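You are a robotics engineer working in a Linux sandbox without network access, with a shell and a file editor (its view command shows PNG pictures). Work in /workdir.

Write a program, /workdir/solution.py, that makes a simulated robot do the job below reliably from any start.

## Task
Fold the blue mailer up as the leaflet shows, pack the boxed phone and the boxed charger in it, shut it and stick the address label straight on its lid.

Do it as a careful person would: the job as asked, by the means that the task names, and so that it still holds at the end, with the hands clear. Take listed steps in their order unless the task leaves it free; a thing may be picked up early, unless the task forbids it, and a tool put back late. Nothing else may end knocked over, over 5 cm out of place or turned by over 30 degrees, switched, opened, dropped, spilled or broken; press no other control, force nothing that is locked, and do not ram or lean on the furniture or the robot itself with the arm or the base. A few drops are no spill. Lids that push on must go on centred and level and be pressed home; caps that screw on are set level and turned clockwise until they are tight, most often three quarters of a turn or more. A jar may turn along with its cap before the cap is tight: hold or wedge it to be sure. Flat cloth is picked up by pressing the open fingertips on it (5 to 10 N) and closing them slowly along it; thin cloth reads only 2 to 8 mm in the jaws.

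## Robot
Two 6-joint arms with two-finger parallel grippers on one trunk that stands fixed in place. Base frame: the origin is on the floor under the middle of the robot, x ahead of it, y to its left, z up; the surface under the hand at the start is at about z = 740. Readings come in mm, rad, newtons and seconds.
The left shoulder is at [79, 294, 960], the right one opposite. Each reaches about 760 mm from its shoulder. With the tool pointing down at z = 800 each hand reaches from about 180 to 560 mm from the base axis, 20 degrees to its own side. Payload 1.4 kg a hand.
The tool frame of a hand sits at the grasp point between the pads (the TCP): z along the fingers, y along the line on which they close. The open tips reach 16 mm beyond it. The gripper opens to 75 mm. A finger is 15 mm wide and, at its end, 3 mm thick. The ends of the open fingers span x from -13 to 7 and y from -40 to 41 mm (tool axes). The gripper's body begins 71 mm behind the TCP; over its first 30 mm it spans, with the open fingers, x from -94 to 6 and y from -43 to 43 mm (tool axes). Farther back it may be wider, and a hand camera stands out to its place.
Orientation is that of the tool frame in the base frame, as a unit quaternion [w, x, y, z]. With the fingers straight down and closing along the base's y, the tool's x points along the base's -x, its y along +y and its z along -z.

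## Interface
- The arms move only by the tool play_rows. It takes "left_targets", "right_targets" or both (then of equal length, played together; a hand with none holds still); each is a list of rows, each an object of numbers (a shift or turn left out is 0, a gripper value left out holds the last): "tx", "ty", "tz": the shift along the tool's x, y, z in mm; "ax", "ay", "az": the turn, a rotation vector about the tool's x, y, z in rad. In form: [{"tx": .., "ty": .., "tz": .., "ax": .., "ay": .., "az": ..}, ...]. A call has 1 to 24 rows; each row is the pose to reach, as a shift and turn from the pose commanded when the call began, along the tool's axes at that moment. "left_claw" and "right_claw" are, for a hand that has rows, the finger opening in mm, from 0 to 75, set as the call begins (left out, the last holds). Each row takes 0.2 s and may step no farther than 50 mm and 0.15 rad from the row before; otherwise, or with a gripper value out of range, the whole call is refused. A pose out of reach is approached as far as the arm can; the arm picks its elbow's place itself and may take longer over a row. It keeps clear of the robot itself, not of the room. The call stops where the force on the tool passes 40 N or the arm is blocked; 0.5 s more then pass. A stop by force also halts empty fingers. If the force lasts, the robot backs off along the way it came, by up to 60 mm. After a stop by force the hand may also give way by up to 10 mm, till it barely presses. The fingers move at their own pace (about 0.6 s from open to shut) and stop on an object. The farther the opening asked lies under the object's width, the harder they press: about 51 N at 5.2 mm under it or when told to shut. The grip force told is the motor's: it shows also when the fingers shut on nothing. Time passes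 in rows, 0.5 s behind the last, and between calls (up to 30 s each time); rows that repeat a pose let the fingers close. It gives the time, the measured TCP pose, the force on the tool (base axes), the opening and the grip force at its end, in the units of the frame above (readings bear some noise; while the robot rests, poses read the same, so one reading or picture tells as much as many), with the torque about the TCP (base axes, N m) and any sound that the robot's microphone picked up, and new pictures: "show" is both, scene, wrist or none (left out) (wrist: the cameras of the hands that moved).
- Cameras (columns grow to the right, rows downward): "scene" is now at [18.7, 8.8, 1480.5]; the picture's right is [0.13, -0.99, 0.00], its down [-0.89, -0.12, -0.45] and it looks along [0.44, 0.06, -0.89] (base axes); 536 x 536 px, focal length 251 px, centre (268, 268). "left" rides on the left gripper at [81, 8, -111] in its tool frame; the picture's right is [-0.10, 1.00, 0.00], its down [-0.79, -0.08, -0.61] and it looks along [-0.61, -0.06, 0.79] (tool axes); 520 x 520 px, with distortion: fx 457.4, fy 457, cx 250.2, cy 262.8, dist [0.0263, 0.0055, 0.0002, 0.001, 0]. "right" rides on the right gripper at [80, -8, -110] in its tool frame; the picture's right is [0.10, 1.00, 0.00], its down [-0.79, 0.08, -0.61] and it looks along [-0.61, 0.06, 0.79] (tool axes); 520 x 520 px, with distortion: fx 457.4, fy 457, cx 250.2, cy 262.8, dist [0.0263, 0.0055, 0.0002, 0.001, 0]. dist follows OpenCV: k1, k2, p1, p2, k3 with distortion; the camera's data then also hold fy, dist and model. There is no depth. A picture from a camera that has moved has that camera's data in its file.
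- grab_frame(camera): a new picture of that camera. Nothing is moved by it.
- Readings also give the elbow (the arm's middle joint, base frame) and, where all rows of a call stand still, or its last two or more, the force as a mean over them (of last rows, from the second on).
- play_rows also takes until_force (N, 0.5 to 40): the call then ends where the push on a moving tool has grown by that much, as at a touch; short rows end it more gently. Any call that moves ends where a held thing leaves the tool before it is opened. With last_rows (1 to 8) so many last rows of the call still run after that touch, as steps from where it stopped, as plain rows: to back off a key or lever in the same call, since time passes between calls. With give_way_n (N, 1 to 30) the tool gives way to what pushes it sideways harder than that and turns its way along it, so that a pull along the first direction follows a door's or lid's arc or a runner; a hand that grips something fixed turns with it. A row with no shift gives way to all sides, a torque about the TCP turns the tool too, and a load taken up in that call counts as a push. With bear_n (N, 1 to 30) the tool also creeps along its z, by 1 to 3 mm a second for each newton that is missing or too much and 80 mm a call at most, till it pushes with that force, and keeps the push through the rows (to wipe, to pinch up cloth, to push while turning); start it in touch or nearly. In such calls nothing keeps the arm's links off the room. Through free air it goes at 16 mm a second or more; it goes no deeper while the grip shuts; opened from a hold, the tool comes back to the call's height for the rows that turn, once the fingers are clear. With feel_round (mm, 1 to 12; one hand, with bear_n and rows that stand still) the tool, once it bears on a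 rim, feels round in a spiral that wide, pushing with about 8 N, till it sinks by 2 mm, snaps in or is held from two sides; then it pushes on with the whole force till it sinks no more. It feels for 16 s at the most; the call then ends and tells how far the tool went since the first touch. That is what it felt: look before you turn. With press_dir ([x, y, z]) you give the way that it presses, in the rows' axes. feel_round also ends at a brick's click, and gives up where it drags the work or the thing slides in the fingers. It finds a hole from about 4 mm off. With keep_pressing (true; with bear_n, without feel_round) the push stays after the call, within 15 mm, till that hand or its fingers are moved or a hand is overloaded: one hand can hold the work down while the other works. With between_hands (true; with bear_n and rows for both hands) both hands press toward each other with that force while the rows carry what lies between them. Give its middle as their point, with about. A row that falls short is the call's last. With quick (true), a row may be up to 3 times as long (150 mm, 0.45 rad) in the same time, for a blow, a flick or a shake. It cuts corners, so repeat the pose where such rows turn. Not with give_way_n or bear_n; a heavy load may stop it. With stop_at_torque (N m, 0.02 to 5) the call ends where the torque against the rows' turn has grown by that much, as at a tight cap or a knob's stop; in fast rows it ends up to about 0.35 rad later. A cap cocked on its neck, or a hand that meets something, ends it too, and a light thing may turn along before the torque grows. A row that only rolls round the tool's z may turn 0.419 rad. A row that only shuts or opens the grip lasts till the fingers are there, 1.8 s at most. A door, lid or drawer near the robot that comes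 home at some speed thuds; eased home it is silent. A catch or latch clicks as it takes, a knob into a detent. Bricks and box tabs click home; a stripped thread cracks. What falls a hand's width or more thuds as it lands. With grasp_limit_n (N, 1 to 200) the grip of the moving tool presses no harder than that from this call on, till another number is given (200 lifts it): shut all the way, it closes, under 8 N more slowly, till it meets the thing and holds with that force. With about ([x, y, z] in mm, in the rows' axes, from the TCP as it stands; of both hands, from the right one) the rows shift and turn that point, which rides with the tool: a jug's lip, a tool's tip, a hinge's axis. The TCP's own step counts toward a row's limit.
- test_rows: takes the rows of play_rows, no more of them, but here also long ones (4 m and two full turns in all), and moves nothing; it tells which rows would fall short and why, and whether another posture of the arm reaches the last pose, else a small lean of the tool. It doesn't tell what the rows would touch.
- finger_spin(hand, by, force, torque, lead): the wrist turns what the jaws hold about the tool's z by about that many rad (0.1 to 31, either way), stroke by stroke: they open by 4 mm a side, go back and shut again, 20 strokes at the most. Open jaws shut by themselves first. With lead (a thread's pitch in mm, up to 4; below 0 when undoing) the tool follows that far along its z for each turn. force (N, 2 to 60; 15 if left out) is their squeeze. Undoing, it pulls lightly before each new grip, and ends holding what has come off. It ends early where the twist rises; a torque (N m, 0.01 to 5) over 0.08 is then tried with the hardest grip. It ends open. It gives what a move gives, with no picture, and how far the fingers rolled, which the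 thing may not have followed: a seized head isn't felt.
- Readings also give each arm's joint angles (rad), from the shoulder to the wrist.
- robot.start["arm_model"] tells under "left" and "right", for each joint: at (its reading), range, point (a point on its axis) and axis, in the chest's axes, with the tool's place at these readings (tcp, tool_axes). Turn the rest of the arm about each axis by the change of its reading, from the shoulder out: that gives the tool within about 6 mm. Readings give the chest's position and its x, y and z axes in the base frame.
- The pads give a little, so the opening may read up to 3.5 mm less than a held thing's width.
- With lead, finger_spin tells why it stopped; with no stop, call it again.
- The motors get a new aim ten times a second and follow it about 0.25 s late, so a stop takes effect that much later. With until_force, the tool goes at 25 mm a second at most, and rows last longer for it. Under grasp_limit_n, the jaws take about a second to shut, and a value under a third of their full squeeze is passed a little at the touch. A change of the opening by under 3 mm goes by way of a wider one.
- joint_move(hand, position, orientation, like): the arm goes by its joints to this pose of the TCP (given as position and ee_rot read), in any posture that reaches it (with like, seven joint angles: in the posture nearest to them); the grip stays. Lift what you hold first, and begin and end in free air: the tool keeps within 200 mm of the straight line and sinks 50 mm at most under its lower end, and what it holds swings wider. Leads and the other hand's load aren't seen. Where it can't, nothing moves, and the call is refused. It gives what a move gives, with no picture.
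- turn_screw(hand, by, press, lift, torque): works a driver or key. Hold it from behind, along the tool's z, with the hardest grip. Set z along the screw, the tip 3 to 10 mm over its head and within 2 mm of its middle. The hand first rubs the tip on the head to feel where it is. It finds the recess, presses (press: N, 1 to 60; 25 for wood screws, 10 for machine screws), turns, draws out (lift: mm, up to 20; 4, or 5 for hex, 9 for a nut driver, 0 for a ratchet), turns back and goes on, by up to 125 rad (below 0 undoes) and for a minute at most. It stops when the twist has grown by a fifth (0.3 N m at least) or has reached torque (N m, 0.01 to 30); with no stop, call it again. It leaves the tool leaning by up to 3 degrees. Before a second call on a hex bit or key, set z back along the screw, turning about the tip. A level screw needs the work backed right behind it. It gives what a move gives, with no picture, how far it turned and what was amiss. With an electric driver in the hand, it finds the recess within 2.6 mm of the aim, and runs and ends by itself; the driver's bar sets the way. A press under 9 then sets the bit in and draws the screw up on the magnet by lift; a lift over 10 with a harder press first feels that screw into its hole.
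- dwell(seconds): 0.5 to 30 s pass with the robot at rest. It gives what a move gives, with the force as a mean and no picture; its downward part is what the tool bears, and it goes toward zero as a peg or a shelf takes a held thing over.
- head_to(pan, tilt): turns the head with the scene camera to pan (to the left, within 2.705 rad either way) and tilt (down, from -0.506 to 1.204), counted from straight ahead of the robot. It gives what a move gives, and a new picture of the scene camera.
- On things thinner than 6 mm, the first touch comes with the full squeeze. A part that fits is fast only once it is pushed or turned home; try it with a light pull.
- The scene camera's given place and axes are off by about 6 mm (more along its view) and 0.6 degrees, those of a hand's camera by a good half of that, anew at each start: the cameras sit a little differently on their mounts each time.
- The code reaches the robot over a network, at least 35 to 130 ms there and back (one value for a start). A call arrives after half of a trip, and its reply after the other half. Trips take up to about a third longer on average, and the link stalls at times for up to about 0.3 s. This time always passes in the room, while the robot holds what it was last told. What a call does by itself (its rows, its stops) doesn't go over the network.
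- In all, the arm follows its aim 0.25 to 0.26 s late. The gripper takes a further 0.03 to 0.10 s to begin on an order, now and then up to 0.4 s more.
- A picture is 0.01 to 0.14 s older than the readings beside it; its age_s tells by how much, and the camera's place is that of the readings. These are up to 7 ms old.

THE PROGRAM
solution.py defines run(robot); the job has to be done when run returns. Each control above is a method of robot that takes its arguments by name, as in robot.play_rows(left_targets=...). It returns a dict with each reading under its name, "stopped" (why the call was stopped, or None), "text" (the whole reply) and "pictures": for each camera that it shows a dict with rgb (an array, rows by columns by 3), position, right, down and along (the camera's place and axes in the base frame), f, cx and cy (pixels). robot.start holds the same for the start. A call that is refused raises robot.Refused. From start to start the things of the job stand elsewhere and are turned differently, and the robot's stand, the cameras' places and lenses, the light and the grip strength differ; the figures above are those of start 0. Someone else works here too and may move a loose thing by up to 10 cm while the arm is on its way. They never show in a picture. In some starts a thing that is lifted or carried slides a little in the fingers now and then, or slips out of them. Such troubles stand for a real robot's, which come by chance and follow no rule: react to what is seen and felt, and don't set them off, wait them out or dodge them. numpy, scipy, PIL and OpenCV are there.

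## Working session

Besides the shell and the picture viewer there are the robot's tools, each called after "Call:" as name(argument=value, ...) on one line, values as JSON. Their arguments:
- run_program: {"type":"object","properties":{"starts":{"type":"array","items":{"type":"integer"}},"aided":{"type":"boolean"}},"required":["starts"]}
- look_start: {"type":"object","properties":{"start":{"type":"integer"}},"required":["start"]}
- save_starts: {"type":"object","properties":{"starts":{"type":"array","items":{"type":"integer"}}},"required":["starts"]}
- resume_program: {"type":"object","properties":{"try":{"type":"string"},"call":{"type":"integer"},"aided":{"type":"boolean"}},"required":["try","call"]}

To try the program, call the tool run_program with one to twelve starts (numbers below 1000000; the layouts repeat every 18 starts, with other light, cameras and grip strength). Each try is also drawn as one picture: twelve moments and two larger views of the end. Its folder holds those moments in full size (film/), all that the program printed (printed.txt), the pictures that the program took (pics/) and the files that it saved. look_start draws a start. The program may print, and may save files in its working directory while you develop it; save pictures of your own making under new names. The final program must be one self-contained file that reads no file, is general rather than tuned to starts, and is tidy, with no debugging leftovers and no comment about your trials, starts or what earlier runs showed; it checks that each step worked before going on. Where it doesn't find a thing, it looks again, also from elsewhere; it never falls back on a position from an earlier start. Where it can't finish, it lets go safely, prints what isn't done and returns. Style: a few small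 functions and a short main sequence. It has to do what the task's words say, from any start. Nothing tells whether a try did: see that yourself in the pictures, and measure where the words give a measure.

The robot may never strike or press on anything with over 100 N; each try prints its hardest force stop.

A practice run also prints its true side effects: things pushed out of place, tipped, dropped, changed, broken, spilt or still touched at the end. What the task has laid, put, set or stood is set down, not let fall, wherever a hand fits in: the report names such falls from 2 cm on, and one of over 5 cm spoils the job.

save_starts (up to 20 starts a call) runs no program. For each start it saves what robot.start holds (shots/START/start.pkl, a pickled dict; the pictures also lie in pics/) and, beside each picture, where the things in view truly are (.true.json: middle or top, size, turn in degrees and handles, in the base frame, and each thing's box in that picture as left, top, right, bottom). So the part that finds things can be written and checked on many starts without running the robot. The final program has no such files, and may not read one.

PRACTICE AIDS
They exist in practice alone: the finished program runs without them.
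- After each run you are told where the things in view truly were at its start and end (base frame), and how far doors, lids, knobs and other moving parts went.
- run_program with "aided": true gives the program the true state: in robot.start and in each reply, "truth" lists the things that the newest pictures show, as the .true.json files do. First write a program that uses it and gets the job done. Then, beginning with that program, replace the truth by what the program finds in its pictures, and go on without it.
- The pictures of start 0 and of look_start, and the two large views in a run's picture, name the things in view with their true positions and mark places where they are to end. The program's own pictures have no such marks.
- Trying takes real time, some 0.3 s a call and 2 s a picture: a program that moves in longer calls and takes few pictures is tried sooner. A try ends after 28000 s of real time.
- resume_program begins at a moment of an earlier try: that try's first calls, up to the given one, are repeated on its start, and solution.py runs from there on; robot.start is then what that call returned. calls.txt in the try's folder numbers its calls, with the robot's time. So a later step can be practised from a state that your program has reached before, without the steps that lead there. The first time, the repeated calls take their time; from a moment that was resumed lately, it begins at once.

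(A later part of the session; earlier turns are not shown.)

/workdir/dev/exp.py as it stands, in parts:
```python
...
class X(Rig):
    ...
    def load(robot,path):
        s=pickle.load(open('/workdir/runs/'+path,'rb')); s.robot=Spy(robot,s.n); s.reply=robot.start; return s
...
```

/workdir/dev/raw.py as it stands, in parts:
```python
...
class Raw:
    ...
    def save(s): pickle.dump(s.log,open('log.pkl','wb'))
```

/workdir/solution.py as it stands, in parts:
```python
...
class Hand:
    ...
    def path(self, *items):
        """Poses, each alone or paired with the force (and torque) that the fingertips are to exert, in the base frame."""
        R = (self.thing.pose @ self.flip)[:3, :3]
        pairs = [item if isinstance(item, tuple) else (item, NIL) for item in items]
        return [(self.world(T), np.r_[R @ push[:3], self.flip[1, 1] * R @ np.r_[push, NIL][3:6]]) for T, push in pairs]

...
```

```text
truly, parts that move: blue mailer left front ear turns from 90 (shut) to 0 (open) degrees: -0 at the start, -24.1 to 172 on the way, 89.4 at the end; blue mailer right inner wall turns from 90 (shut) to 0 (open) degrees: -0 at the start, -0.2 to 103.8 on the way, 89.7 at the end; blue mailer right wall top turns from 90 (shut) to 0 (open) degrees: -0 at the start, -0.4 to 90.6 on the way, 89.6 at the end; blue mailer right front ear turns from 90 (shut) to 0 (open) degrees: -0 at the start, -24.1 to 172 on the way, 89.4 at the end; blue mailer right outer wall turns from 90 (shut) to 0 (open) degrees: -0 at the start, -0.8 to 91.7 on the way, 89.6 at the end; blue mailer left outer wall turns from 90 (shut) to 0 (open) degrees: -0 at the start, -0 to 91.9 on the way, 89.6 at the end; blue mailer left wall top turns from 90 (shut) to 0 (open) degrees: -0 at the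 start, -1.6 to 90.8 on the way, 86.2 at the end; blue mailer front wall turns from 90 (shut) to 0 (open) degrees: 0 at the start, 0 to 148.1 on the way, 83.5 at the end

start 248: the program ran to its end; ended at 1449 s after 777 calls; force stops 0; side effects: none; picture: runs/119_start248/film.png
truly, at the start (base frame, mm): blue mailer middle [403.0, 11.0, 741.0], turned -111.0 degrees; boxed phone middle [408.0, -277.0, 749.0], turned -83.0 degrees; blue mailer inside top [407.0, 10.0, 743.0], turned -111.0 degrees; boxed charger middle [563.0, -248.0, 750.0], turned -2.0 degrees; address label middle [356.0, 364.0, 815.0], turned -72.0 degrees; blue mailer right inner wall middle [333.0, -169.0, 741.0], turned to -0.0 degrees (shut 90.0, open 0.0); blue mailer right wall top middle [345.0, -138.0, 741.0], turned to -0.0 degrees (shut 90.0, open 0.0); blue mailer front wall middle [326.0, 41.0, 741.0], turned to 0.0 degrees (shut 90.0, open 0.0); blue mailer left front ear middle [368.0, 146.0, 741.0], turned to -0.0 degrees (shut 90.0, open 0.0); blue mailer right outer wall middle [358.0, -105.0, 741.0], turned to -0.0 degrees (shut 90.0, open 0.0); blue mailer right back ear middle [438.0, -123.0, 741.0], turned to 0.0 degrees (shut 90.0, open 0.0); blue mailer left outer wall middle [448.0, 128.0, 741.0], turned to -0.0 degrees (shut 90.0, open 0.0); blue mailer right front ear middle [286.0, -64.0, 741.0], turned to -0.0 degrees (shut 90.0, open 0.0); blue mailer left wall top middle [461.0, 160.0, 741.0], turned to -0.0 degrees (shut 90.0, open 0.0); blue mailer right lid wing middle [518.0, -147.0, 741.0], turned to 0.0 degrees (shut 90.0, open 0.0); blue mailer left inner wall middle [473.0, 192.0, 741.0], turned to -0.0 degrees (shut 90.0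, open 0.0)
truly, at the end (base frame, mm): blue mailer middle [374.0, 16.0, 741.0], turned -89.0 degrees; address label middle [375.0, -5.0, 805.0], turned -88.0 degrees; label feeder middle [397.0, 378.0, 777.0], turned -72.0 degrees; blue mailer left wall top middle [372.0, 106.0, 804.0], turned to 91.5 degrees (shut 90.0, open 0.0); blue mailer left front ear middle [340.0, 106.0, 774.0], turned to 89.4 degrees (shut 90.0, open 0.0); blue mailer right wall top middle [377.0, -74.0, 805.0], turned to 86.7 degrees (shut 90.0, open 0.0); blue mailer left outer wall middle [372.0, 110.0, 773.0], turned to 89.6 degrees (shut 90.0, open 0.0); blue mailer left lid wing middle [373.0, 99.0, 779.0], turned to 89.0 degrees (shut 90.0, open 0.0); blue mailer left inner wall middle [372.0, 103.0, 774.0], turned to 87.9 degrees (shut 90.0, open 0.0); blue mailer right front ear middle [344.0, -75.0, 774.0], turned to 89.4 degrees (shut 90.0, open 0.0); blue mailer right outer wall middle [377.0, -77.0, 773.0], turned to 89.6 degrees (shut 90.0, open 0.0); blue mailer right lid wing middle [378.0, -66.0, 779.0], turned to 89.1 degrees (shut 90.0, open 0.0); blue mailer right inner wall middle [376.0, -70.0, 774.0], turned to 92.6 degrees (shut 90.0, open 0.0); blue mailer lid middle [374.0, 16.0, 802.0], turned to 91.4 degrees (shut 90.0, open 0.0); blue mailer front wall middle [319.0, 15.0, 773.0], turned to 84.0 degrees (shut 90.0, open 0.0); blue mailer tuck flap middle [325.0, 15.0, 772.0], turned to 88.0 degrees (shut 90.0, open 0.0)
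truly, parts that move: blue mailer right inner wall turns from 90 (shut) to 0 (open) degrees: -0 at the start, -0 to 106.3 on the way, 92.6 at the end; blue mailer right wall top turns from 90 (shut) to 0 (open) degrees: -0 at the start, -1.6 to 90.6 on the way, 86.7 at the end; blue mailer front wall turns from 90 (shut) to 0 (open) degrees: 0 at the start, 0 to 147.9 on the way, 84 at the end; blue mailer left front ear turns from 90 (shut) to 0 (open) degrees: -0 at the start, -23.5 to 172 on the way, 89.4 at the end; blue mailer right outer wall turns from 90 (shut) to 0 (open) degrees: -0 at the start, -0.7 to 91.8 on the way, 89.6 at the end; blue mailer right back ear turns from 90 (shut) to 0 (open) degrees: 0 at the start, -27.8 to 171.9 on the way, 89.5 at the end; blue mailer left outer wall turns from 90 (shut) to 0 (open) degrees: -0 at the start, -0 to 91.9 on the way, 89.6 at the end; blue mailer right front ear turns from 90 (shut) to 0 (open) degrees: -0 at the start, -23.5 to 172 on the way, 89.4 at the end

start 249: the program ran to its end; ended at 1797 s after 941 calls; force stops 1, the hardest at 40 N; side effects: none; picture: runs/119_start249/film.png
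truly, at the start (base frame, mm): blue mailer middle [295.0, 89.0, 741.0], turned -53.0 degrees; boxed phone middle [254.0, -272.0, 749.0], turned 104.0 degrees; blue mailer inside top [299.0, 92.0, 743.0], turned -53.0 degrees; boxed charger middle [449.0, -210.0, 750.0], turned -104.0 degrees; address label middle [293.0, 396.0, 815.0], turned -57.0 degrees; blue mailer right front ear middle [298.0, -50.0, 741.0], turned to -0.0 degrees (shut 90.0, open 0.0); blue mailer back wall middle [362.0, 139.0, 741.0], turned to -0.0 degrees (shut 90.0, open 0.0); blue mailer left back ear middle [293.0, 228.0, 741.0], turned to 0.0 degrees (shut 90.0, open 0.0); blue mailer left outer wall middle [220.0, 189.0, 741.0], turned to -0.0 degrees (shut 90.0, open 0.0); blue mailer front wall middle [229.0, 40.0, 741.0], turned to 0.0 degrees (shut 90.0, open 0.0); blue mailer right outer wall middle [370.0, -11.0, 741.0], turned to -0.0 degrees (shut 90.0, open 0.0); blue mailer right wall top middle [391.0, -39.0, 741.0], turned to -0.0 degrees (shut 90.0, open 0.0); blue mailer left wall top middle [200.0, 217.0, 741.0], turned to -0.0 degrees (shut 90.0, open 0.0); blue mailer lid middle [427.0, 188.0, 741.0], turned to -0.0 degrees (shut 90.0, open 0.0); blue mailer right inner wall middle [412.0, -66.0, 741.0], turned to -0.0 degrees (shut 90.0, open 0.0); blue mailer left lid wing middle [364.0, 272.0, 741.0], turned to 0.0 degrees (shut 90.0, open 0.0)
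truly, at the end (base frame, mm): blue mailer middle [353.0, 53.0, 741.0], turned -87.0 degrees; address label middle [355.0, 37.0, 805.0], turned -87.0 degrees; blue mailer left wall top middle [348.0, 143.0, 805.0], turned to 83.2 degrees (shut 90.0, open 0.0); label feeder middle [329.0, 419.0, 777.0], turned -57.0 degrees; blue mailer left front ear middle [316.0, 142.0, 774.0], turned to 89.4 degrees (shut 90.0, open 0.0); blue mailer left outer wall middle [348.0, 147.0, 773.0], turned to 89.6 degrees (shut 90.0, open 0.0); blue mailer left lid wing middle [350.0, 136.0, 779.0], turned to 89.1 degrees (shut 90.0, open 0.0); blue mailer left inner wall middle [348.0, 140.0, 775.0], turned to 96.1 degrees (shut 90.0, open 0.0); blue mailer lid middle [353.0, 53.0, 802.0], turned to 91.4 degrees (shut 90.0, open 0.0); blue mailer right wall top middle [357.0, -37.0, 805.0], turned to 88.7 degrees (shut 90.0, open 0.0); blue mailer front wall middle [298.0, 51.0, 773.0], turned to 83.3 degrees (shut 90.0, open 0.0); blue mailer tuck flap middle [304.0, 51.0, 772.0], turned to 88.0 degrees (shut 90.0, open 0.0); blue mailer right front ear middle [325.0, -38.0, 774.0], turned to 89.4 degrees (shut 90.0, open 0.0); blue mailer right outer wall middle [357.0, -40.0, 773.0], turned to 89.6 degrees (shut 90.0, open 0.0); blue mailer right inner wall middle [357.0, -33.0, 774.0], turned to 90.6 degrees (shut 90.0, open 0.0); blue mailer back wall middle [403.0, 56.0, 773.0], turned to 91.2 degrees (shut 90.0, open 0.0)
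truly, parts that move: blue mailer right front ear turns from 90 (shut) to 0 (open) degrees: -0 at the start, -24 to 169.7 on the way, 89.4 at the end; blue mailer back wall turns from 90 (shut) to 0 (open) degrees: -0 at the start, -0.2 to 148 on the way, 91.2 at the end; blue mailer left back ear turns from 90 (shut) to 0 (open) degrees: 0 at the start, -25.9 to 172 on the way, 90 at the end; blue mailer left outer wall turns from 90 (shut) to 0 (open) degrees: -0 at the start, -0 to 92 on the way, 89.6 at the end; blue mailer front wall turns from 90 (shut) to 0 (open) degrees: 0 at the start, 0 to 147.9 on the way, 83.3 at the end; blue mailer right outer wall turns from 90 (shut) to 0 (open) degrees: -0 at the start, -0.8 to 91.9 on the way, 89.6 at the end; blue mailer right wall top turns from 90 (shut) to 0 (open) degrees: -0 at the start, -0.4 to 90.6 on the way, 88.7 at the end; blue mailer left wall top turns from 90 (shut) to 0 (open) degrees: -0 at the start, -1.3 to 89.7 on the way, 83.2 at the end

start 250: the program ran to its end; ended at 1698 s after 932 calls; force stops 2, the hardest at 40 N; side effects: none; picture: runs/119_start250/film.png
truly, at the start (base frame, mm): blue mailer middle [413.0, 56.0, 741.0], turned -54.0 degrees; boxed phone middle [326.0, -315.0, 749.0], turned -23.0 degrees; blue mailer inside top [416.0, 59.0, 743.0], turned -54.0 degrees; boxed charger middle [474.0, -217.0, 750.0], turned 163.0 degrees; address label middle [451.0, 334.0, 815.0], turned -66.0 degrees; blue mailer left outer wall middle [339.0, 157.0, 741.0], turned to -0.0 degrees (shut 90.0, open 0.0); blue mailer left wall top middle [319.0, 186.0, 741.0], turned to -0.0 degrees (shut 90.0, open 0.0); blue mailer left back ear middle [413.0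, 195.0, 741.0], turned to 0.0 degrees (shut 90.0, open 0.0); blue mailer left inner wall middle [299.0, 213.0, 741.0], turned to -0.0 degrees (shut 90.0, open 0.0); blue mailer left front ear middle [281.0, 99.0, 741.0], turned to -0.0 degrees (shut 90.0, open 0.0); blue mailer back wall middle [480.0, 105.0, 741.0], turned to -0.0 degrees (shut 90.0, open 0.0); blue mailer left lid wing middle [484.0, 238.0, 741.0], turned to 0.0 degrees (shut 90.0, open 0.0); blue mailer front wall middle [346.0, 8.0, 741.0], turned to 0.0 degrees (shut 90.0, open 0.0); blue mailer right front ear middle [413.0, -83.0, 741.0], turned to -0.0 degrees (shut 90.0, open 0.0); blue mailer lid middle [546.0, 153.0, 741.0], turned to -0.0 degrees (shut 90.0, open 0.0); label feeder middle [490.0, 352.0, 777.0], turned -66.0 degrees
truly, at the end (base frame, mm): blue mailer middle [372.0, 14.0, 741.0], turned -87.0 degrees; address label middle [378.0, -10.0, 804.0], turned -87.0 degrees; blue mailer left wall top middle [368.0, 104.0, 805.0], turned to 88.4 degrees (shut 90.0, open 0.0); blue mailer left front ear middle [335.0, 102.0, 774.0], turned to 89.4 degrees (shut 90.0, open 0.0); blue mailer right wall top middle [376.0, -76.0, 805.0], turned to 83.1 degrees (shut 90.0, open 0.0); blue mailer left outer wall middle [367.0, 107.0, 773.0], turned to 89.6 degrees (shut 90.0, open 0.0); blue mailer left lid wing middle [369.0, 96.0, 779.0], turned to 89.1 degrees (shut 90.0, open 0.0); blue mailer left inner wall middle [368.0, 100.0, 774.0], turned to 90.9 degrees (shut 90.0, open 0.0); blue mailer right front ear middle [343.0, -78.0, 774.0], turned to 89.4 degrees (shut 90.0, open 0.0); blue mailer right outer wall middle [376.0, -79.0, 773.0], turned to 89.6 degrees (shut 90.0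, open 0.0); label feeder middle [490.0, 352.0, 777.0], turned -66.0 degrees; blue mailer right lid wing middle [377.0, -68.0, 779.0], turned to 89.1 degrees (shut 90.0, open 0.0); blue mailer right inner wall middle [376.0, -72.0, 775.0], turned to 96.2 degrees (shut 90.0, open 0.0); blue mailer lid middle [372.0, 14.0, 802.0], turned to 91.4 degrees (shut 90.0, open 0.0); blue mailer front wall middle [317.0, 11.0, 773.0], turned to 83.4 degrees (shut 90.0, open 0.0); blue mailer tuck flap middle [323.0, 12.0, 772.0], turned to 88.0 degrees (shut 90.0, open 0.0)
truly, parts that move: blue mailer left outer wall turns from 90 (shut) to 0 (open) degrees: -0 at the start, -0 to 91.9 on the way, 89.6 at the end; blue mailer left wall top turns from 90 (shut) to 0 (open) degrees: -0 at the start, -1.6 to 90.5 on the way, 88.4 at the end; blue mailer left back ear turns from 90 (shut) to 0 (open) degrees: 0 at the start, -27.6 to 171.7 on the way, 89.5 at the end; blue mailer left inner wall turns from 90 (shut) to 0 (open) degrees: -0 at the start, -0.5 to 108.2 on the way, 90.9 at the end; blue mailer left front ear turns from 90 (shut) to 0 (open) degrees: -0 at the start, -23.3 to 172 on the way, 89.4 at the end; blue mailer back wall turns from 90 (shut) to 0 (open) degrees: -0 at the start, -0.4 to 148.3 on the way, 91.2 at the end; blue mailer left lid wing turns from 90 (shut) to 0 (open) degrees: 0 at the start, 0 to 172 on the way, 89.1 at the end; blue mailer front wall turns from 90 (shut) to 0 (open) degrees: 0 at the start, 0 to 147.4 on the way, 83.4 at the end

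start 251: the program ran to its end; ended at 1602 s after 841 calls; force stops 1, the hardest at 40 N; side effects: none; picture: runs/119_start251/film.png
truly, at the start (base frame, mm): blue mailer middle [362.0, 111.0, 741.0], turned -106.0 degrees; boxed phone middle [363.0, -242.0, 749.0], turned -59.0 degrees; blue mailer inside top [366.0, 110.0, 743.0], turned -106.0 degrees; boxed charger middle [548.0, -146.0, 750.0], turned 154.0 degrees; address label middle [393.0, 434.0, 815.0], turned -82.0 degrees; blue mailer left wall top middle [408.0, 264.0, 741.0], turned to -0.0 degrees (shut 90.0, open 0.0); blue mailer left outer wall middle [398.0, 231.0, 741.0], turned to -0.0 degrees (shut 90.0, open 0.0); blue mailer right inner wall middle [308.0, -75.0, 741.0], turned to -0.0 degrees (shut 90.0, open 0.0); blue mailer right wall top middle [317.0, -43.0, 741.0], turned to -0.0 degrees (shut 90.0, open 0.0); blue mailer left inner wall middle [417.0, 297.0, 741.0], turned to -0.0 degrees (shut 90.0, open 0.0); blue mailer left front ear middle [316.0, 242.0, 741.0], turned to -0.0 degrees (shut 90.0, open 0.0); blue mailer right front ear middle [252.0, 26.0, 741.0], turned to -0.0 degrees (shut 90.0, open 0.0); blue mailer right outer wall middle [327.0, -9.0, 741.0], turned to -0.0 degrees (shut 90.0, open 0.0); blue mailer left back ear middle [472.0, 196.0, 741.0], turned to 0.0 degrees (shut 90.0, open 0.0); blue mailer right back ear middle [409.0, -20.0, 741.0], turned to 0.0 degrees (shut 90.0, open 0.0); label feeder middle [435.0, 440.0, 777.0], turned -82.0 degrees
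truly, at the end (base frame, mm): blue mailer middle [373.0, 31.0, 741.0], turned -92.0 degrees; address label middle [373.0, 13.0, 804.0], turned -91.0 degrees; blue mailer left wall top middle [376.0, 121.0, 805.0], turned to 87.8 degrees (shut 90.0, open 0.0); blue mailer left front ear middle [344.0, 122.0, 774.0], turned to 89.4 degrees (shut 90.0, open 0.0); blue mailer left outer wall middle [377.0, 124.0, 773.0], turned to 89.6 degrees (shut 90.0, open 0.0); blue mailer left lid wing middle [378.0, 113.0, 779.0], turned to 89.1 degrees (shut 90.0, open 0.0); blue mailer left inner wall middle [376.0, 117.0, 774.0], turned to 91.5 degrees (shut 90.0, open 0.0); label feeder middle [435.0, 440.0, 777.0], turned -82.0 degrees; blue mailer right wall top middle [370.0, -59.0, 805.0], turned to 89.8 degrees (shut 90.0, open 0.0); blue mailer right front ear middle [337.0, -58.0, 774.0], turned to 89.4 degrees (shut 90.0, open 0.0); blue mailer right outer wall middle [369.0, -63.0, 773.0], turned to 89.6 degrees (shut 90.0, open 0.0); blue mailer lid middle [373.0, 31.0, 802.0], turned to 91.4 degrees (shut 90.0, open 0.0); blue mailer right lid wing middle [371.0, -52.0, 779.0], turned to 89.0 degrees (shut 90.0, open 0.0); blue mailer right inner wall middle [370.0, -56.0, 774.0], turned to 89.5 degrees (shut 90.0, open 0.0); blue mailer front wall middle [318.0, 33.0, 773.0], turned to 83.6 degrees (shut 90.0, open 0.0); blue mailer tuck flap middle [324.0, 33.0, 772.0], turned to 88.0 degrees (shut 90.0, open 0.0)
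truly, parts that move: blue mailer left wall top turns from 90 (shut) to 0 (open) degrees: -0 at the start, -1.6 to 92.9 on the way, 87.8 at the end; blue mailer left outer wall turns from 90 (shut) to 0 (open) degrees: -0 at the start, -0 to 91.1 on the way, 89.6 at the end; blue mailer right inner wall turns from 90 (shut) to 0 (open) degrees: -0 at the start, -0.2 to 109.5 on the way, 89.5 at the end; blue mailer right wall top turns from 90 (shut) to 0 (open) degrees: -0 at the start, -1.1 to 91.7 on the way, 89.8 at the end; blue mailer left inner wall turns from 90 (shut) to 0 (open) degrees: -0 at the start, -0 to 105.5 on the way, 91.5 at the end; blue mailer left front ear turns from 90 (shut) to 0 (open) degrees: -0 at the start, -24.7 to 172 on the way, 89.4 at the end; blue mailer right front ear turns from 90 (shut) to 0 (open) degrees: -0 at the start, -24.7 to 172 on the way, 89.4 at the end; blue mailer right outer wall turns from 90 (shut) to 0 (open) degrees: -0 at the start, -0.6 to 91.9 on the way, 89.6 at the end

start 252: the program ran to its end; ended at 1334 s after 718 calls; force stops 1, the hardest at 40 N; side effects: none; picture: runs/119_start252/film.png
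truly, at the start (base frame, mm): blue mailer middle [376.0, 36.0, 741.0], turned -86.0 degrees; boxed phone middle [547.0, -158.0, 749.0], turned 46.0 degrees; blue mailer inside top [380.0, 37.0, 743.0], turned -86.0 degrees; boxed charger middle [366.0, -279.0, 750.0], turned 77.0 degrees; address label middle [414.0, 384.0, 815.0], turned -90.0 degrees; blue mailer left front ear middle [286.0, 142.0, 741.0], turned to -0.0 degrees (shut 90.0, open 0.0); blue mailer left outer wall middle [366.0, 161.0, 741.0], turned to -0.0 degrees (shut 90.0, open 0.0); blue mailer left wall top middle [363.0, 196.0, 741.0], turned to -0.0 degrees (shut 90.0, open 0.0); blue mailer left inner wall middle [360.0, 229.0, 741.0], turned to -0.0 degrees (shut 90.0, open 0.0); blue mailer front wall middle [293.0, 30.0, 741.0], turned to 0.0 degrees (shut 90.0, open 0.0); blue mailer left back ear middle [448.0, 155.0, 741.0], turned to 0.0 degrees (shut 90.0, open 0.0); blue mailer back wall middle [459.0, 43.0, 741.0], turned to -0.0 degrees (shut 90.0, open 0.0); blue mailer right front ear middle [303.0, -82.0, 741.0], turned to -0.0 degrees (shut 90.0, open 0.0); blue mailer left lid wing middle [531.0, 154.0, 741.0], turned to 0.0 degrees (shut 90.0, open 0.0); blue mailer right outer wall middle [385.0, -88.0, 741.0], turned to -0.0 degrees (shut 90.0, open 0.0); blue mailer lid middle [540.0, 49.0, 741.0], turned to -0.0 degrees (shut 90.0, open 0.0)
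truly, at the end (base frame, mm): blue mailer middle [371.0, 33.0, 741.0], turned -89.0 degrees; address label middle [374.0, 13.0, 805.0], turned -89.0 degrees; blue mailer left wall top middle [369.0, 123.0, 805.0], turned to 89.6 degrees (shut 90.0, open 0.0); blue mailer left front ear middle [337.0, 123.0, 774.0], turned to 89.4 degrees (shut 90.0, open 0.0); blue mailer left outer wall middle [369.0, 127.0, 773.0], turned to 89.6 degrees (shut 90.0, open 0.0); blue mailer left lid wing middle [371.0, 114.0, 779.0], turned to 91.9 degrees (shut 90.0, open 0.0); blue mailer left inner wall middle [369.0, 120.0, 774.0], turned to 89.8 degrees (shut 90.0, open 0.0); label feeder middle [457.0, 384.0, 777.0], turned -90.0 degrees; blue mailer right wall top middle [372.0, -57.0, 805.0], turned to 87.6 degrees (shut 90.0, open 0.0); blue mailer right front ear middle [340.0, -58.0, 774.0], turned to 89.4 degrees (shut 90.0, open 0.0); blue mailer lid middle [371.0, 33.0, 802.0], turned to 91.4 degrees (shut 90.0, open 0.0); blue mailer right outer wall middle [373.0, -60.0, 773.0], turned to 89.6 degrees (shut 90.0, open 0.0); blue mailer front wall middle [316.0, 32.0, 773.0], turned to 83.5 degrees (shut 90.0, open 0.0); blue mailer right inner wall middle [372.0, -53.0, 774.0], turned to 91.7 degrees (shut 90.0, open 0.0); blue mailer right lid wing middle [374.0, -48.0, 779.0], turned to 91.8 degrees (shut 90.0, open 0.0); blue mailer tuck flap middle [322.0, 32.0, 772.0], turned to 88.0 degrees (shut 90.0, open 0.0)
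truly, parts that move: blue mailer left front ear turns from 90 (shut) to 0 (open) degrees: -0 at the start, -21.6 to 172 on the way, 89.4 at the end; blue mailer left outer wall turns from 90 (shut) to 0 (open) degrees: -0 at the start, -0 to 91.9 on the way, 89.6 at the end; blue mailer left wall top turns from 90 (shut) to 0 (open) degrees: -0 at the start, -1.6 to 89.6 on the way, 89.6 at the end; blue mailer left inner wall turns from 90 (shut) to 0 (open) degrees: -0 at the start, -0.1 to 109.1 on the way, 89.8 at the end; blue mailer front wall turns from 90 (shut) to 0 (open) degrees: 0 at the start, 0 to 147 on the way, 83.5 at the end; blue mailer left back ear turns from 90 (shut) to 0 (open) degrees: 0 at the start, -27.3 to 172 on the way, 89.5 at the end; blue mailer back wall turns from 90 (shut) to 0 (open) degrees: -0 at the start, -0.3 to 148.2 on the way, 91.2 at the end; blue mailer right front ear turns from 90 (shut) to 0 (open) degrees: -0 at the start, -21.6 to 172 on the way, 89.4 at the end

start 253: the program ran to its end; ended at 1492 s after 770 calls; force stops 1, the hardest at 40 N; side effects: none; picture: runs/119_start253/film.png
truly, at the start (base frame, mm): blue mailer middle [463.0, 248.0, 741.0], turned -98.0 degrees; boxed phone middle [478.0, -124.0, 749.0], turned -39.0 degrees; blue mailer inside top [467.0, 248.0, 743.0], turned -98.0 degrees; boxed charger middle [563.0, 17.0, 750.0], turned 147.0 degrees; address label middle [390.0, 582.0, 815.0], turned -79.0 degrees; blue mailer left front ear middle [398.0, 371.0, 741.0], turned to -0.0 degrees (shut 90.0, open 0.0); blue mailer front wall middle [381.0, 259.0, 741.0], turned to 0.0 degrees (shut 90.0, open 0.0); blue mailer right front ear middle [367.0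, 148.0, 741.0], turned to -0.0 degrees (shut 90.0, open 0.0); blue mailer left outer wall middle [480.0, 372.0, 741.0], turned to 0.0 degrees (shut 90.0, open 0.0); blue mailer right inner wall middle [437.0, 56.0, 741.0], turned to -0.0 degrees (shut 90.0, open 0.0); blue mailer left wall top middle [485.0, 407.0, 741.0], turned to -0.0 degrees (shut 90.0, open 0.0); blue mailer right wall top middle [441.0, 90.0, 741.0], turned to -0.0 degrees (shut 90.0, open 0.0); blue mailer left inner wall middle [490.0, 440.0, 742.0], turned to -0.0 degrees (shut 90.0, open 0.0); blue mailer right outer wall middle [446.0, 124.0, 741.0], turned to -0.0 degrees (shut 90.0, open 0.0); label feeder middle [432.0, 590.0, 777.0], turned -79.0 degrees; blue mailer left back ear middle [559.0, 349.0, 742.0], turned to 0.0 degrees (shut 90.0, open 0.0)
truly, at the end (base frame, mm): blue mailer middle [348.0, 112.0, 741.0], turned -110.0 degrees; address label middle [341.0, 92.0, 804.0], turned -109.0 degrees; blue mailer left wall top middle [379.0, 197.0, 805.0], turned to 88.9 degrees (shut 90.0, open 0.0); blue mailer left front ear middle [348.0, 207.0, 774.0], turned to 89.4 degrees (shut 90.0, open 0.0); blue mailer left lid wing middle [377.0, 189.0, 779.0], turned to 89.1 degrees (shut 90.0, open 0.0); blue mailer left outer wall middle [380.0, 200.0, 773.0], turned to 89.6 degrees (shut 90.0, open 0.0); blue mailer left inner wall middle [377.0, 193.0, 774.0], turned to 90.4 degrees (shut 90.0, open 0.0); blue mailer front wall middle [296.0, 130.0, 773.0], turned to 83.4 degrees (shut 90.0, open 0.0); blue mailer lid middle [348.0, 112.0, 802.0], turned to 91.4 degrees (shut 90.0, open 0.0); blue mailer tuck flap middle [302.0, 128.0, 772.0], turned to 88.0 degrees (shut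 90.0, open 0.0); blue mailer right wall top middle [317.0, 27.0, 805.0], turned to 88.8 degrees (shut 90.0, open 0.0); blue mailer back wall middle [396.0, 94.0, 773.0], turned to 91.2 degrees (shut 90.0, open 0.0); blue mailer right front ear middle [287.0, 38.0, 774.0], turned to 89.4 degrees (shut 90.0, open 0.0); blue mailer right lid wing middle [321.0, 34.0, 779.0], turned to 89.1 degrees (shut 90.0, open 0.0); blue mailer right inner wall middle [319.0, 30.0, 774.0], turned to 90.5 degrees (shut 90.0, open 0.0); blue mailer right outer wall middle [316.0, 24.0, 773.0], turned to 89.6 degrees (shut 90.0, open 0.0)
truly, parts that move: blue mailer left front ear turns from 90 (shut) to 0 (open) degrees: -0 at the start, -22.8 to 172 on the way, 89.4 at the end; blue mailer front wall turns from 90 (shut) to 0 (open) degrees: 0 at the start, 0 to 147 on the way, 83.4 at the end; blue mailer right front ear turns from 90 (shut) to 0 (open) degrees: -0 at the start, -22.8 to 172 on the way, 89.4 at the end; blue mailer left outer wall turns from 90 (shut) to 0 (open) degrees: 0 at the start, 0 to 91.6 on the way, 89.6 at the end; blue mailer right inner wall turns from 90 (shut) to 0 (open) degrees: -0 at the start, -0.1 to 105.1 on the way, 90.5 at the end; blue mailer left wall top turns from 90 (shut) to 0 (open) degrees: -0 at the start, -1.5 to 91.9 on the way, 88.9 at the end; blue mailer right wall top turns from 90 (shut) to 0 (open) degrees: -0 at the start, -1.2 to 90.7 on the way, 88.8 at the end; blue mailer left inner wall turns from 90 (shut) to 0 (open) degrees: -0 at the start, -0 to 109.4 on the way, 90.4 at the end

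start 254: the program ran to its end; ended at 1502 s after 809 calls; force stops 0; side effects: none; picture: runs/119_start254/film.png
truly, at the start (base frame, mm): blue mailer middle [428.0, 134.0, 742.0], turned -73.0 degrees; boxed phone middle [393.0, -251.0, 749.0], turned -35.0 degrees; blue mailer inside top [431.0, 135.0, 743.0], turned -73.0 degrees; boxed charger middle [574.0, -226.0, 750.0], turned -20.0 degrees; address label middle [444.0, 425.0, 815.0], turned -80.0 degrees; blue mailer right front ear middle [382.0, 3.0, 741.0], turned to -0.0 degrees (shut 90.0, open 0.0); blue mailer left front ear middle [317.0, 218.0, 741.0], turned to -0.0 degrees (shut 90.0, open 0.0); blue mailer left outer wall middle [392.0, 253.0, 742.0], turned to -0.0 degrees (shut 90.0, open 0.0); blue mailer left wall top middle [382.0, 287.0, 742.0], turned to -0.0 degrees (shut 90.0, open 0.0); blue mailer right inner wall middle [483.0, -52.0, 742.0], turned to -0.0 degrees (shut 90.0, open 0.0); blue mailer right wall top middle [473.0, -20.0, 742.0], turned to -0.0 degrees (shut 90.0, open 0.0); blue mailer left inner wall middle [372.0, 319.0, 742.0], turned to -0.0 degrees (shut 90.0, open 0.0); blue mailer front wall middle [348.0, 110.0, 741.0], turned to 0.0 degrees (shut 90.0, open 0.0); blue mailer right outer wall middle [463.0, 14.0, 742.0], turned to 0.0 degrees (shut 90.0, open 0.0); blue mailer left back ear middle [474.0, 265.0, 742.0], turned to 0.0 degrees (shut 90.0, open 0.0); blue mailer back wall middle [507.0, 157.0, 742.0], turned to -0.0 degrees (shut 90.0, open 0.0)
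truly, at the end (base frame, mm): blue mailer middle [366.0, 34.0, 741.0], turned -95.0 degrees; address label middle [366.0, 16.0, 805.0], turned -95.0 degrees; blue mailer left wall top middle [373.0, 124.0, 805.0], turned to 87.7 degrees (shut 90.0, open 0.0); blue mailer left front ear middle [341.0, 127.0, 774.0], turned to 89.4 degrees (shut 90.0, open 0.0); blue mailer left outer wall middle [374.0, 127.0, 773.0], turned to 89.6 degrees (shut 90.0, open 0.0); blue mailer left lid wing middle [374.0, 116.0, 779.0], turned to 89.1 degrees (shut 90.0, open 0.0); blue mailer left inner wall middle [373.0, 120.0, 774.0], turned to 91.6 degrees (shut 90.0, open 0.0); blue mailer right wall top middle [358.0, -56.0, 805.0], turned to 87.3 degrees (shut 90.0, open 0.0); blue mailer right front ear middle [326.0, -53.0, 774.0], turned to 89.4 degrees (shut 90.0, open 0.0); blue mailer right outer wall middle [358.0, -59.0, 773.0], turned to 89.6 degrees (shut 90.0, open 0.0); blue mailer lid middle [366.0, 34.0, 802.0], turned to 91.4 degrees (shut 90.0, open 0.0); blue mailer front wall middle [311.0, 39.0, 772.0], turned to 83.3 degrees (shut 90.0, open 0.0); blue mailer right lid wing middle [360.0, -48.0, 779.0], turned to 89.1 degrees (shut 90.0, open 0.0); blue mailer right inner wall middle [358.0, -52.0, 774.0], turned to 92.0 degrees (shut 90.0, open 0.0); blue mailer tuck flap middle [317.0, 38.0, 772.0], turned to 88.0 degrees (shut 90.0, open 0.0); label feeder middle [487.0, 433.0, 777.0], turned -80.0 degrees
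truly, parts that move: blue mailer right front ear turns from 90 (shut) to 0 (open) degrees: -0 at the start, -24.2 to 172 on the way, 89.4 at the end; blue mailer left front ear turns from 90 (shut) to 0 (open) degrees: -0 at the start, -24.2 to 172 on the way, 89.4 at the end; blue mailer left outer wall turns from 90 (shut) to 0 (open) degrees: -0 at the start, -0 to 91.5 on the way, 89.6 at the end; blue mailer left wall top turns from 90 (shut) to 0 (open) degrees: -0 at the start, -1.7 to 91.3 on the way, 87.7 at the end; blue mailer right inner wall turns from 90 (shut) to 0 (open) degrees: -0 at the start, -0.2 to 109.1 on the way, 92 at the end; blue mailer right wall top turns from 90 (shut) to 0 (open) degrees: -0 at the start, -0.3 to 89.5 on the way, 87.3 at the end; blue mailer left inner wall turns from 90 (shut) to 0 (open) degrees: -0 at the start, -0 to 106.8 on the way, 91.6 at the end; blue mailer front wall turns from 90 (shut) to 0 (open) degrees: 0 at the start, 0 to 148.1 on the way, 83.3 at the end

start 255: the program ran to its end; ended at 1562 s after 823 calls; force stops 1, the hardest at 40 N; side effects: none; picture: runs/119_start255/film.png
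truly, at the start (base frame, mm): blue mailer middle [367.0, 50.0, 741.0], turned -96.0 degrees; boxed phone middle [354.0, -320.0, 749.0], turned 104.0 degrees; blue mailer inside top [371.0, 50.0, 743.0], turned -96.0 degrees; boxed charger middle [474.0, -181.0, 750.0], turned -45.0 degrees; address label middle [468.0, 358.0, 815.0], turned -101.0 degrees; blue mailer right inner wall middle [347.0, -143.0, 741.0], turned to -0.0 degrees (shut 90.0, open 0.0); blue mailer right wall top middle [351.0, -109.0, 741.0], turned to -0.0 degrees (shut 90.0, open 0.0); blue mailer right outer wall middle [354.0, -74.0, 741.0], turned to -0.0 degrees (shut 90.0, open 0.0); blue mailer right front ear middle [274.0, -53.0, 741.0], turned to -0.0 degrees (shut 90.0, open 0.0); blue mailer right back ear middle [437.0, -70.0, 741.0], turned to 0.0 degrees (shut 90.0, open 0.0); blue mailer front wall middle [285.0, 59.0, 741.0], turned to 0.0 degrees (shut 90.0, open 0.0); blue mailer right lid wing middle [520.0, -71.0, 741.0], turned to 0.0 degrees (shut 90.0, open 0.0); blue mailer back wall middle [450.0, 41.0, 741.0], turned to -0.0 degrees (shut 90.0, open 0.0); label feeder middle [510.0, 350.0, 777.0], turned -101.0 degrees; blue mailer left inner wall middle [387.0, 243.0, 741.0], turned to -0.0 degrees (shut 90.0, open 0.0); blue mailer lid middle [531.0, 33.0, 741.0], turned to -0.0 degrees (shut 90.0, open 0.0)
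truly, at the end (base frame, mm): blue mailer middle [373.0, 20.0, 741.0], turned -85.0 degrees; address label middle [377.0, 0.0, 805.0], turned -85.0 degrees; blue mailer left wall top middle [365.0, 110.0, 805.0], turned to 87.0 degrees (shut 90.0, open 0.0); blue mailer left front ear middle [333.0, 107.0, 774.0], turned to 89.4 degrees (shut 90.0, open 0.0); blue mailer left outer wall middle [365.0, 113.0, 773.0], turned to 89.6 degrees (shut 90.0, open 0.0); blue mailer left lid wing middle [367.0, 101.0, 779.0], turned to 92.1 degrees (shut 90.0, open 0.0); blue mailer left inner wall middle [365.0, 106.0, 774.0], turned to 92.3 degrees (shut 90.0, open 0.0); blue mailer right wall top middle [381.0, -70.0, 805.0], turned to 89.5 degrees (shut 90.0, open 0.0); blue mailer right front ear middle [348.0, -73.0, 774.0], turned to 89.4 degrees (shut 90.0, open 0.0); blue mailer right outer wall middle [381.0, -73.0, 773.0], turned to 89.6 degrees (shut 90.0, open 0.0); blue mailer right inner wall middle [380.0, -66.0, 774.0], turned to 89.8 degrees (shut 90.0, open 0.0); blue mailer right lid wing middle [381.0, -61.0, 779.0], turned to 92.6 degrees (shut 90.0, open 0.0); label feeder middle [510.0, 350.0, 777.0], turned -101.0 degrees; blue mailer lid middle [373.0, 20.0, 802.0], turned to 91.4 degrees (shut 90.0, open 0.0); blue mailer front wall middle [318.0, 15.0, 773.0], turned to 83.5 degrees (shut 90.0, open 0.0); blue mailer tuck flap middle [324.0, 16.0, 772.0], turned to 88.0 degrees (shut 90.0, open 0.0)
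truly, parts that move: blue mailer right inner wall turns from 90 (shut) to 0 (open) degrees: -0 at the start, -0 to 109 on the way, 89.8 at the end; blue mailer right wall top turns from 90 (shut) to 0 (open) degrees: -0 at the start, -1.7 to 90.7 on the way, 89.5 at the end; blue mailer right outer wall turns from 90 (shut) to 0 (open) degrees: -0 at the start, -0.6 to 91.8 on the way, 89.6 at the end; blue mailer right front ear turns from 90 (shut) to 0 (open) degrees: -0 at the start, -24.2 to 172 on the way, 89.4 at the end; blue mailer right back ear turns from 90 (shut) to 0 (open) degrees: 0 at the start, -28.4 to 172 on the way, 89.5 at the end; blue mailer front wall turns from 90 (shut) to 0 (open) degrees: 0 at the start, 0 to 148.2 on the way, 83.5 at the end; blue mailer right lid wing turns from 90 (shut) to 0 (open) degrees: 0 at the start, 0 to 172 on the way, 92.6 at the end; blue mailer back wall turns from 90 (shut) to 0 (open) degrees: -0 at the start, -0.5 to 148.1 on the way, 91.2 at the end

start 261: the program ran to its end; ended at 1504 s after 828 calls; force stops 2, the hardest at 40 N; side effects: none; picture: runs/119_start261/film.png
truly, at the start (base frame, mm): blue mailer middle [317.0, 37.0, 741.0], turned -120.0 degrees; boxed phone middle [257.0, -281.0, 749.0], turned -20.0 degrees; blue mailer inside top [320.0, 35.0, 743.0], turned -120.0 degrees; boxed charger middle [465.0, -353.0, 750.0], turned 142.0 degrees; address label middle [405.0, 331.0, 815.0], turned -70.0 degrees; blue mailer right lid wing middle [406.0, -136.0, 741.0], turned to 0.0 degrees (shut 90.0, open 0.0); blue mailer right back ear middle [330.0, -101.0, 741.0], turned to 0.0 degrees (shut 90.0, open 0.0); blue mailer left front ear middle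 [303.0, 176.0, 741.0], turned to -0.0 degrees (shut 90.0, open 0.0); blue mailer front wall middle [245.0, 79.0, 741.0], turned to 0.0 degrees (shut 90.0, open 0.0); blue mailer left outer wall middle [379.0, 145.0, 741.0], turned to -0.0 degrees (shut 90.0, open 0.0); blue mailer left wall top middle [397.0, 175.0, 741.0], turned to -0.0 degrees (shut 90.0, open 0.0); blue mailer right wall top middle [236.0, -101.0, 741.0], turned to -0.0 degrees (shut 90.0, open 0.0); blue mailer right outer wall middle [254.0, -71.0, 741.0], turned to -0.0 degrees (shut 90.0, open 0.0); blue mailer left back ear middle [444.0, 93.0, 741.0], turned to 0.0 degrees (shut 90.0, open 0.0); blue mailer right inner wall middle [219.0, -130.0, 741.0], turned to -0.0 degrees (shut 90.0, open 0.0); blue mailer back wall middle [388.0, -5.0, 741.0], turned to -0.0 degrees (shut 90.0, open 0.0)
truly, at the end (base frame, mm): blue mailer middle [377.0, 14.0, 741.0], turned -88.0 degrees; address label middle [376.0, -6.0, 804.0], turned -88.0 degrees; blue mailer left wall top middle [374.0, 104.0, 805.0], turned to 82.8 degrees (shut 90.0, open 0.0); label feeder middle [446.0, 346.0, 777.0], turned -70.0 degrees; blue mailer left front ear middle [341.0, 103.0, 774.0], turned to 89.4 degrees (shut 90.0, open 0.0); blue mailer left outer wall middle [374.0, 107.0, 773.0], turned to 89.6 degrees (shut 90.0, open 0.0); blue mailer left lid wing middle [376.0, 96.0, 779.0], turned to 89.1 degrees (shut 90.0, open 0.0); blue mailer left inner wall middle [374.0, 100.0, 775.0], turned to 96.5 degrees (shut 90.0, open 0.0); blue mailer right wall top middle [380.0, -76.0, 805.0], turned to 86.8 degrees (shut 90.0, open 0.0); blue mailer right front ear middle [348.0, -77.0, 774.0], turned to 89.6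 degrees (shut 90.0, open 0.0); blue mailer right outer wall middle [380.0, -79.0, 773.0], turned to 89.6 degrees (shut 90.0, open 0.0); blue mailer right lid wing middle [381.0, -68.0, 779.0], turned to 89.1 degrees (shut 90.0, open 0.0); blue mailer right inner wall middle [380.0, -72.0, 774.0], turned to 92.5 degrees (shut 90.0, open 0.0); blue mailer lid middle [377.0, 14.0, 802.0], turned to 91.4 degrees (shut 90.0, open 0.0); blue mailer front wall middle [322.0, 12.0, 772.0], turned to 83.0 degrees (shut 90.0, open 0.0); blue mailer tuck flap middle [328.0, 12.0, 772.0], turned to 88.0 degrees (shut 90.0, open 0.0)
truly, parts that move: blue mailer right lid wing turns from 90 (shut) to 0 (open) degrees: 0 at the start, 0 to 172 on the way, 89.1 at the end; blue mailer right back ear turns from 90 (shut) to 0 (open) degrees: 0 at the start, -26.3 to 172 on the way, 89.5 at the end; blue mailer left front ear turns from 90 (shut) to 0 (open) degrees: -0 at the start, -22 to 172 on the way, 89.4 at the end; blue mailer front wall turns from 90 (shut) to 0 (open) degrees: 0 at the start, 0 to 147.3 on the way, 83 at the end; blue mailer left outer wall turns from 90 (shut) to 0 (open) degrees: -0 at the start, -0.1 to 92.2 on the way, 89.6 at the end; blue mailer left wall top turns from 90 (shut) to 0 (open) degrees: -0 at the start, -0.9 to 89.3 on the way, 82.8 at the end; blue mailer right wall top turns from 90 (shut) to 0 (open) degrees: -0 at the start, -1.6 to 89.1 on the way, 86.8 at the end; blue mailer right outer wall turns from 90 (shut) to 0 (open) degrees: -0 at the start, -0.8 to 92.1 on the way, 89.6 at the end
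```

```bash
cd /workdir; wc -c runs/119_*/printed.txt; ls runs/119_start245/film; cmp solution.py keep/plain_119.py && echo same; grep -n "open(\|pickle\|truth\|^import\|^from" solution.py; python3 - <<'E'
from PIL import Image, ImageDraw
import glob,os,json,numpy as np,cv2
W=Image.new('RGB',(1560,1040))
for i,d in enumerate(sorted(glob.glob('runs/119_start*'))):
    fs=sorted(glob.glob(d+'/pics/*scene.png'),key=lambda f:int(os.path.basename(f).split('_')[0]))
    def crop(f):
        c=json.load(open(f[:-3]+'json')); p=np.array([375,50,770])-c['position']; z=p@c['along']
        u,v=c['cx']+c['f']*(p@c['right'])/z,c['cy']+c['f']*(p@c['down'])/z
        return Image.open(f).convert('RGB').crop((int(u)-65,int(v)-65,int(u)+65,int(v)+65))
    def score(f):
        h=cv2.cvtColor(np.array(crop(f))[45:90,30:100],cv2.COLOR_RGB2HSV).astype(int)
        green=((h[...,0]>35)&(h[...,0]<85)&(h[...,1]>40)&(h[...,2]>45)).sum(); red=(((h[...,0]<11)|(h[...,0]>172))&(h[...,1]>120)&(h[...,2]>50)).sum()
        return min(green,60)*min(red,25)
    n=len(fs); best=max(fs[int(n*.72):-6],key=score)
    for j,f in enumerate((best,fs[-1])):
        im=crop(f).resize((260,260),Image.LANCZOS); ImageDraw.Draw(im).text((3,3),d[-3:]+' '+os.path.basename(f),fill='yellow'); W.paste(im,(i%3*520+j*260,i//3*260))
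W.save('/tmp/m119.png')
E
```

```text
0 runs/119_start245/printed.txt
0 runs/119_start246/printed.txt
0 runs/119_start247/printed.txt
0 runs/119_start248/printed.txt
0 runs/119_start249/printed.txt
0 runs/119_start250/printed.txt
0 runs/119_start251/printed.txt
0 runs/119_start252/printed.txt
0 runs/119_start253/printed.txt
0 runs/119_start254/printed.txt
0 runs/119_start255/printed.txt
0 runs/119_start261/printed.txt
0 total
00_0s.png
01_116s.png
02_223s.png
03_427s.png
04_588s.png
05_772s.png
06_1024s.png
07_1132s.png
08_1202s.png
09_1321s.png
10_1408s.png
11_1510s.png
same
5:import re
6:from contextlib import suppress
7:from functools import partial
8:from itertools import product
10:import cv2
11:import numpy as np
12:from scipy.sparse.csgraph import shortest_path
13:from scipy.spatial.distance import cdist
14:from scipy.spatial.transform import Rotation
```

View /tmp/m119.png

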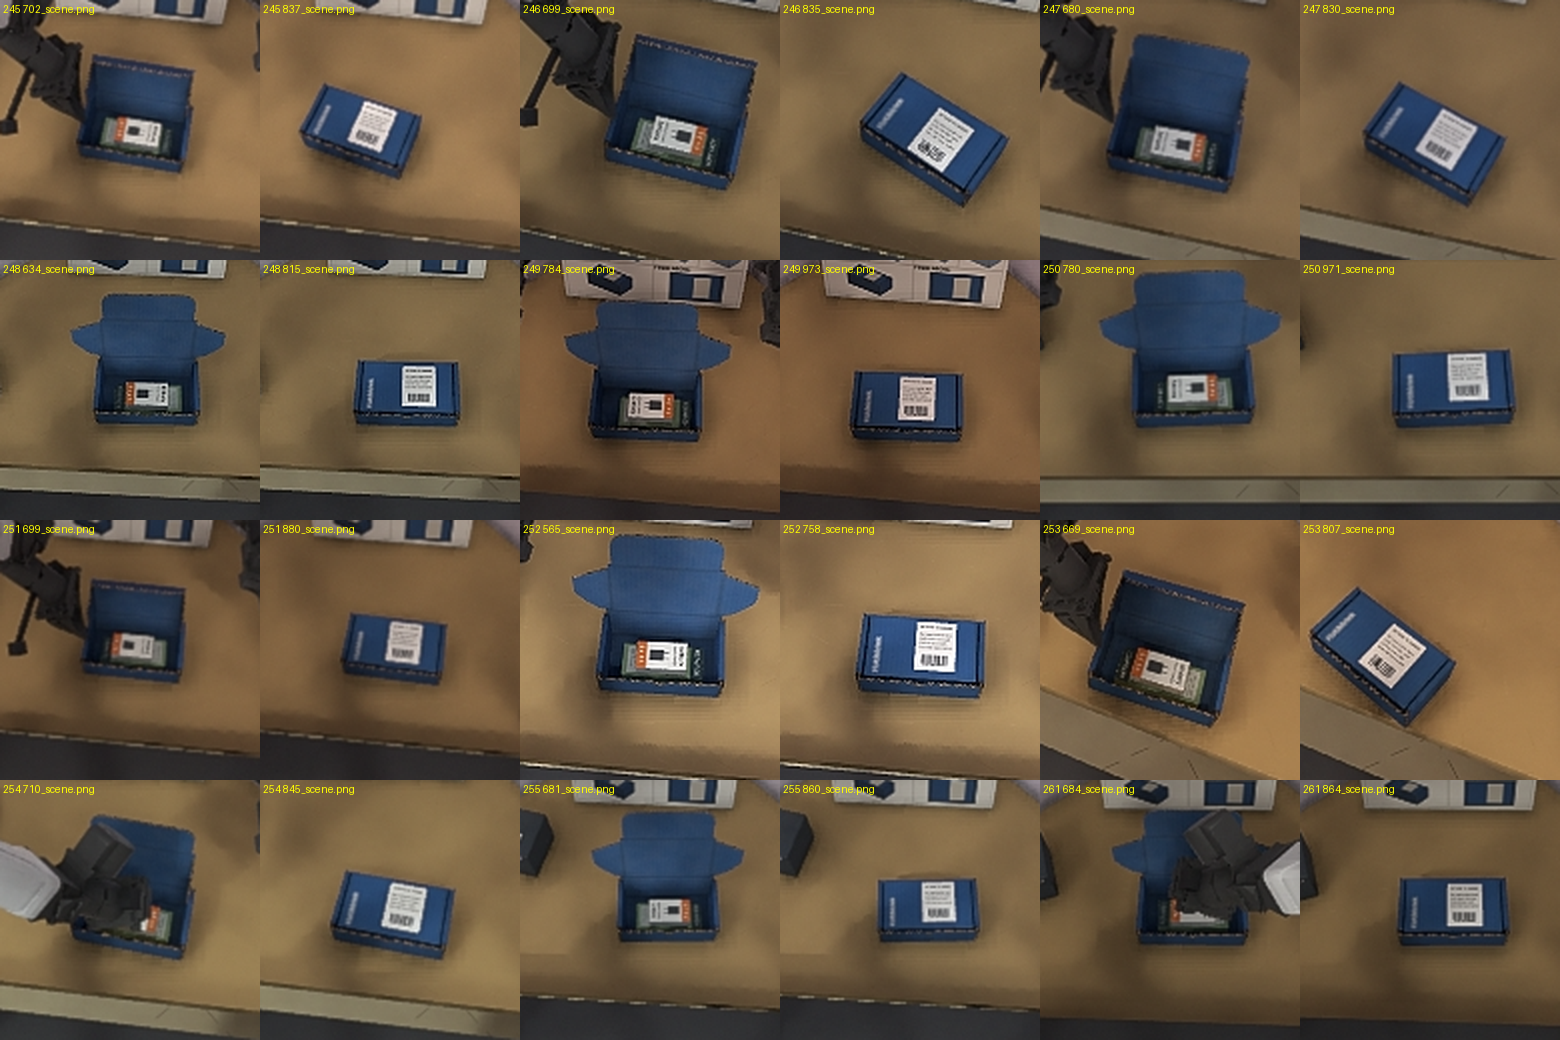

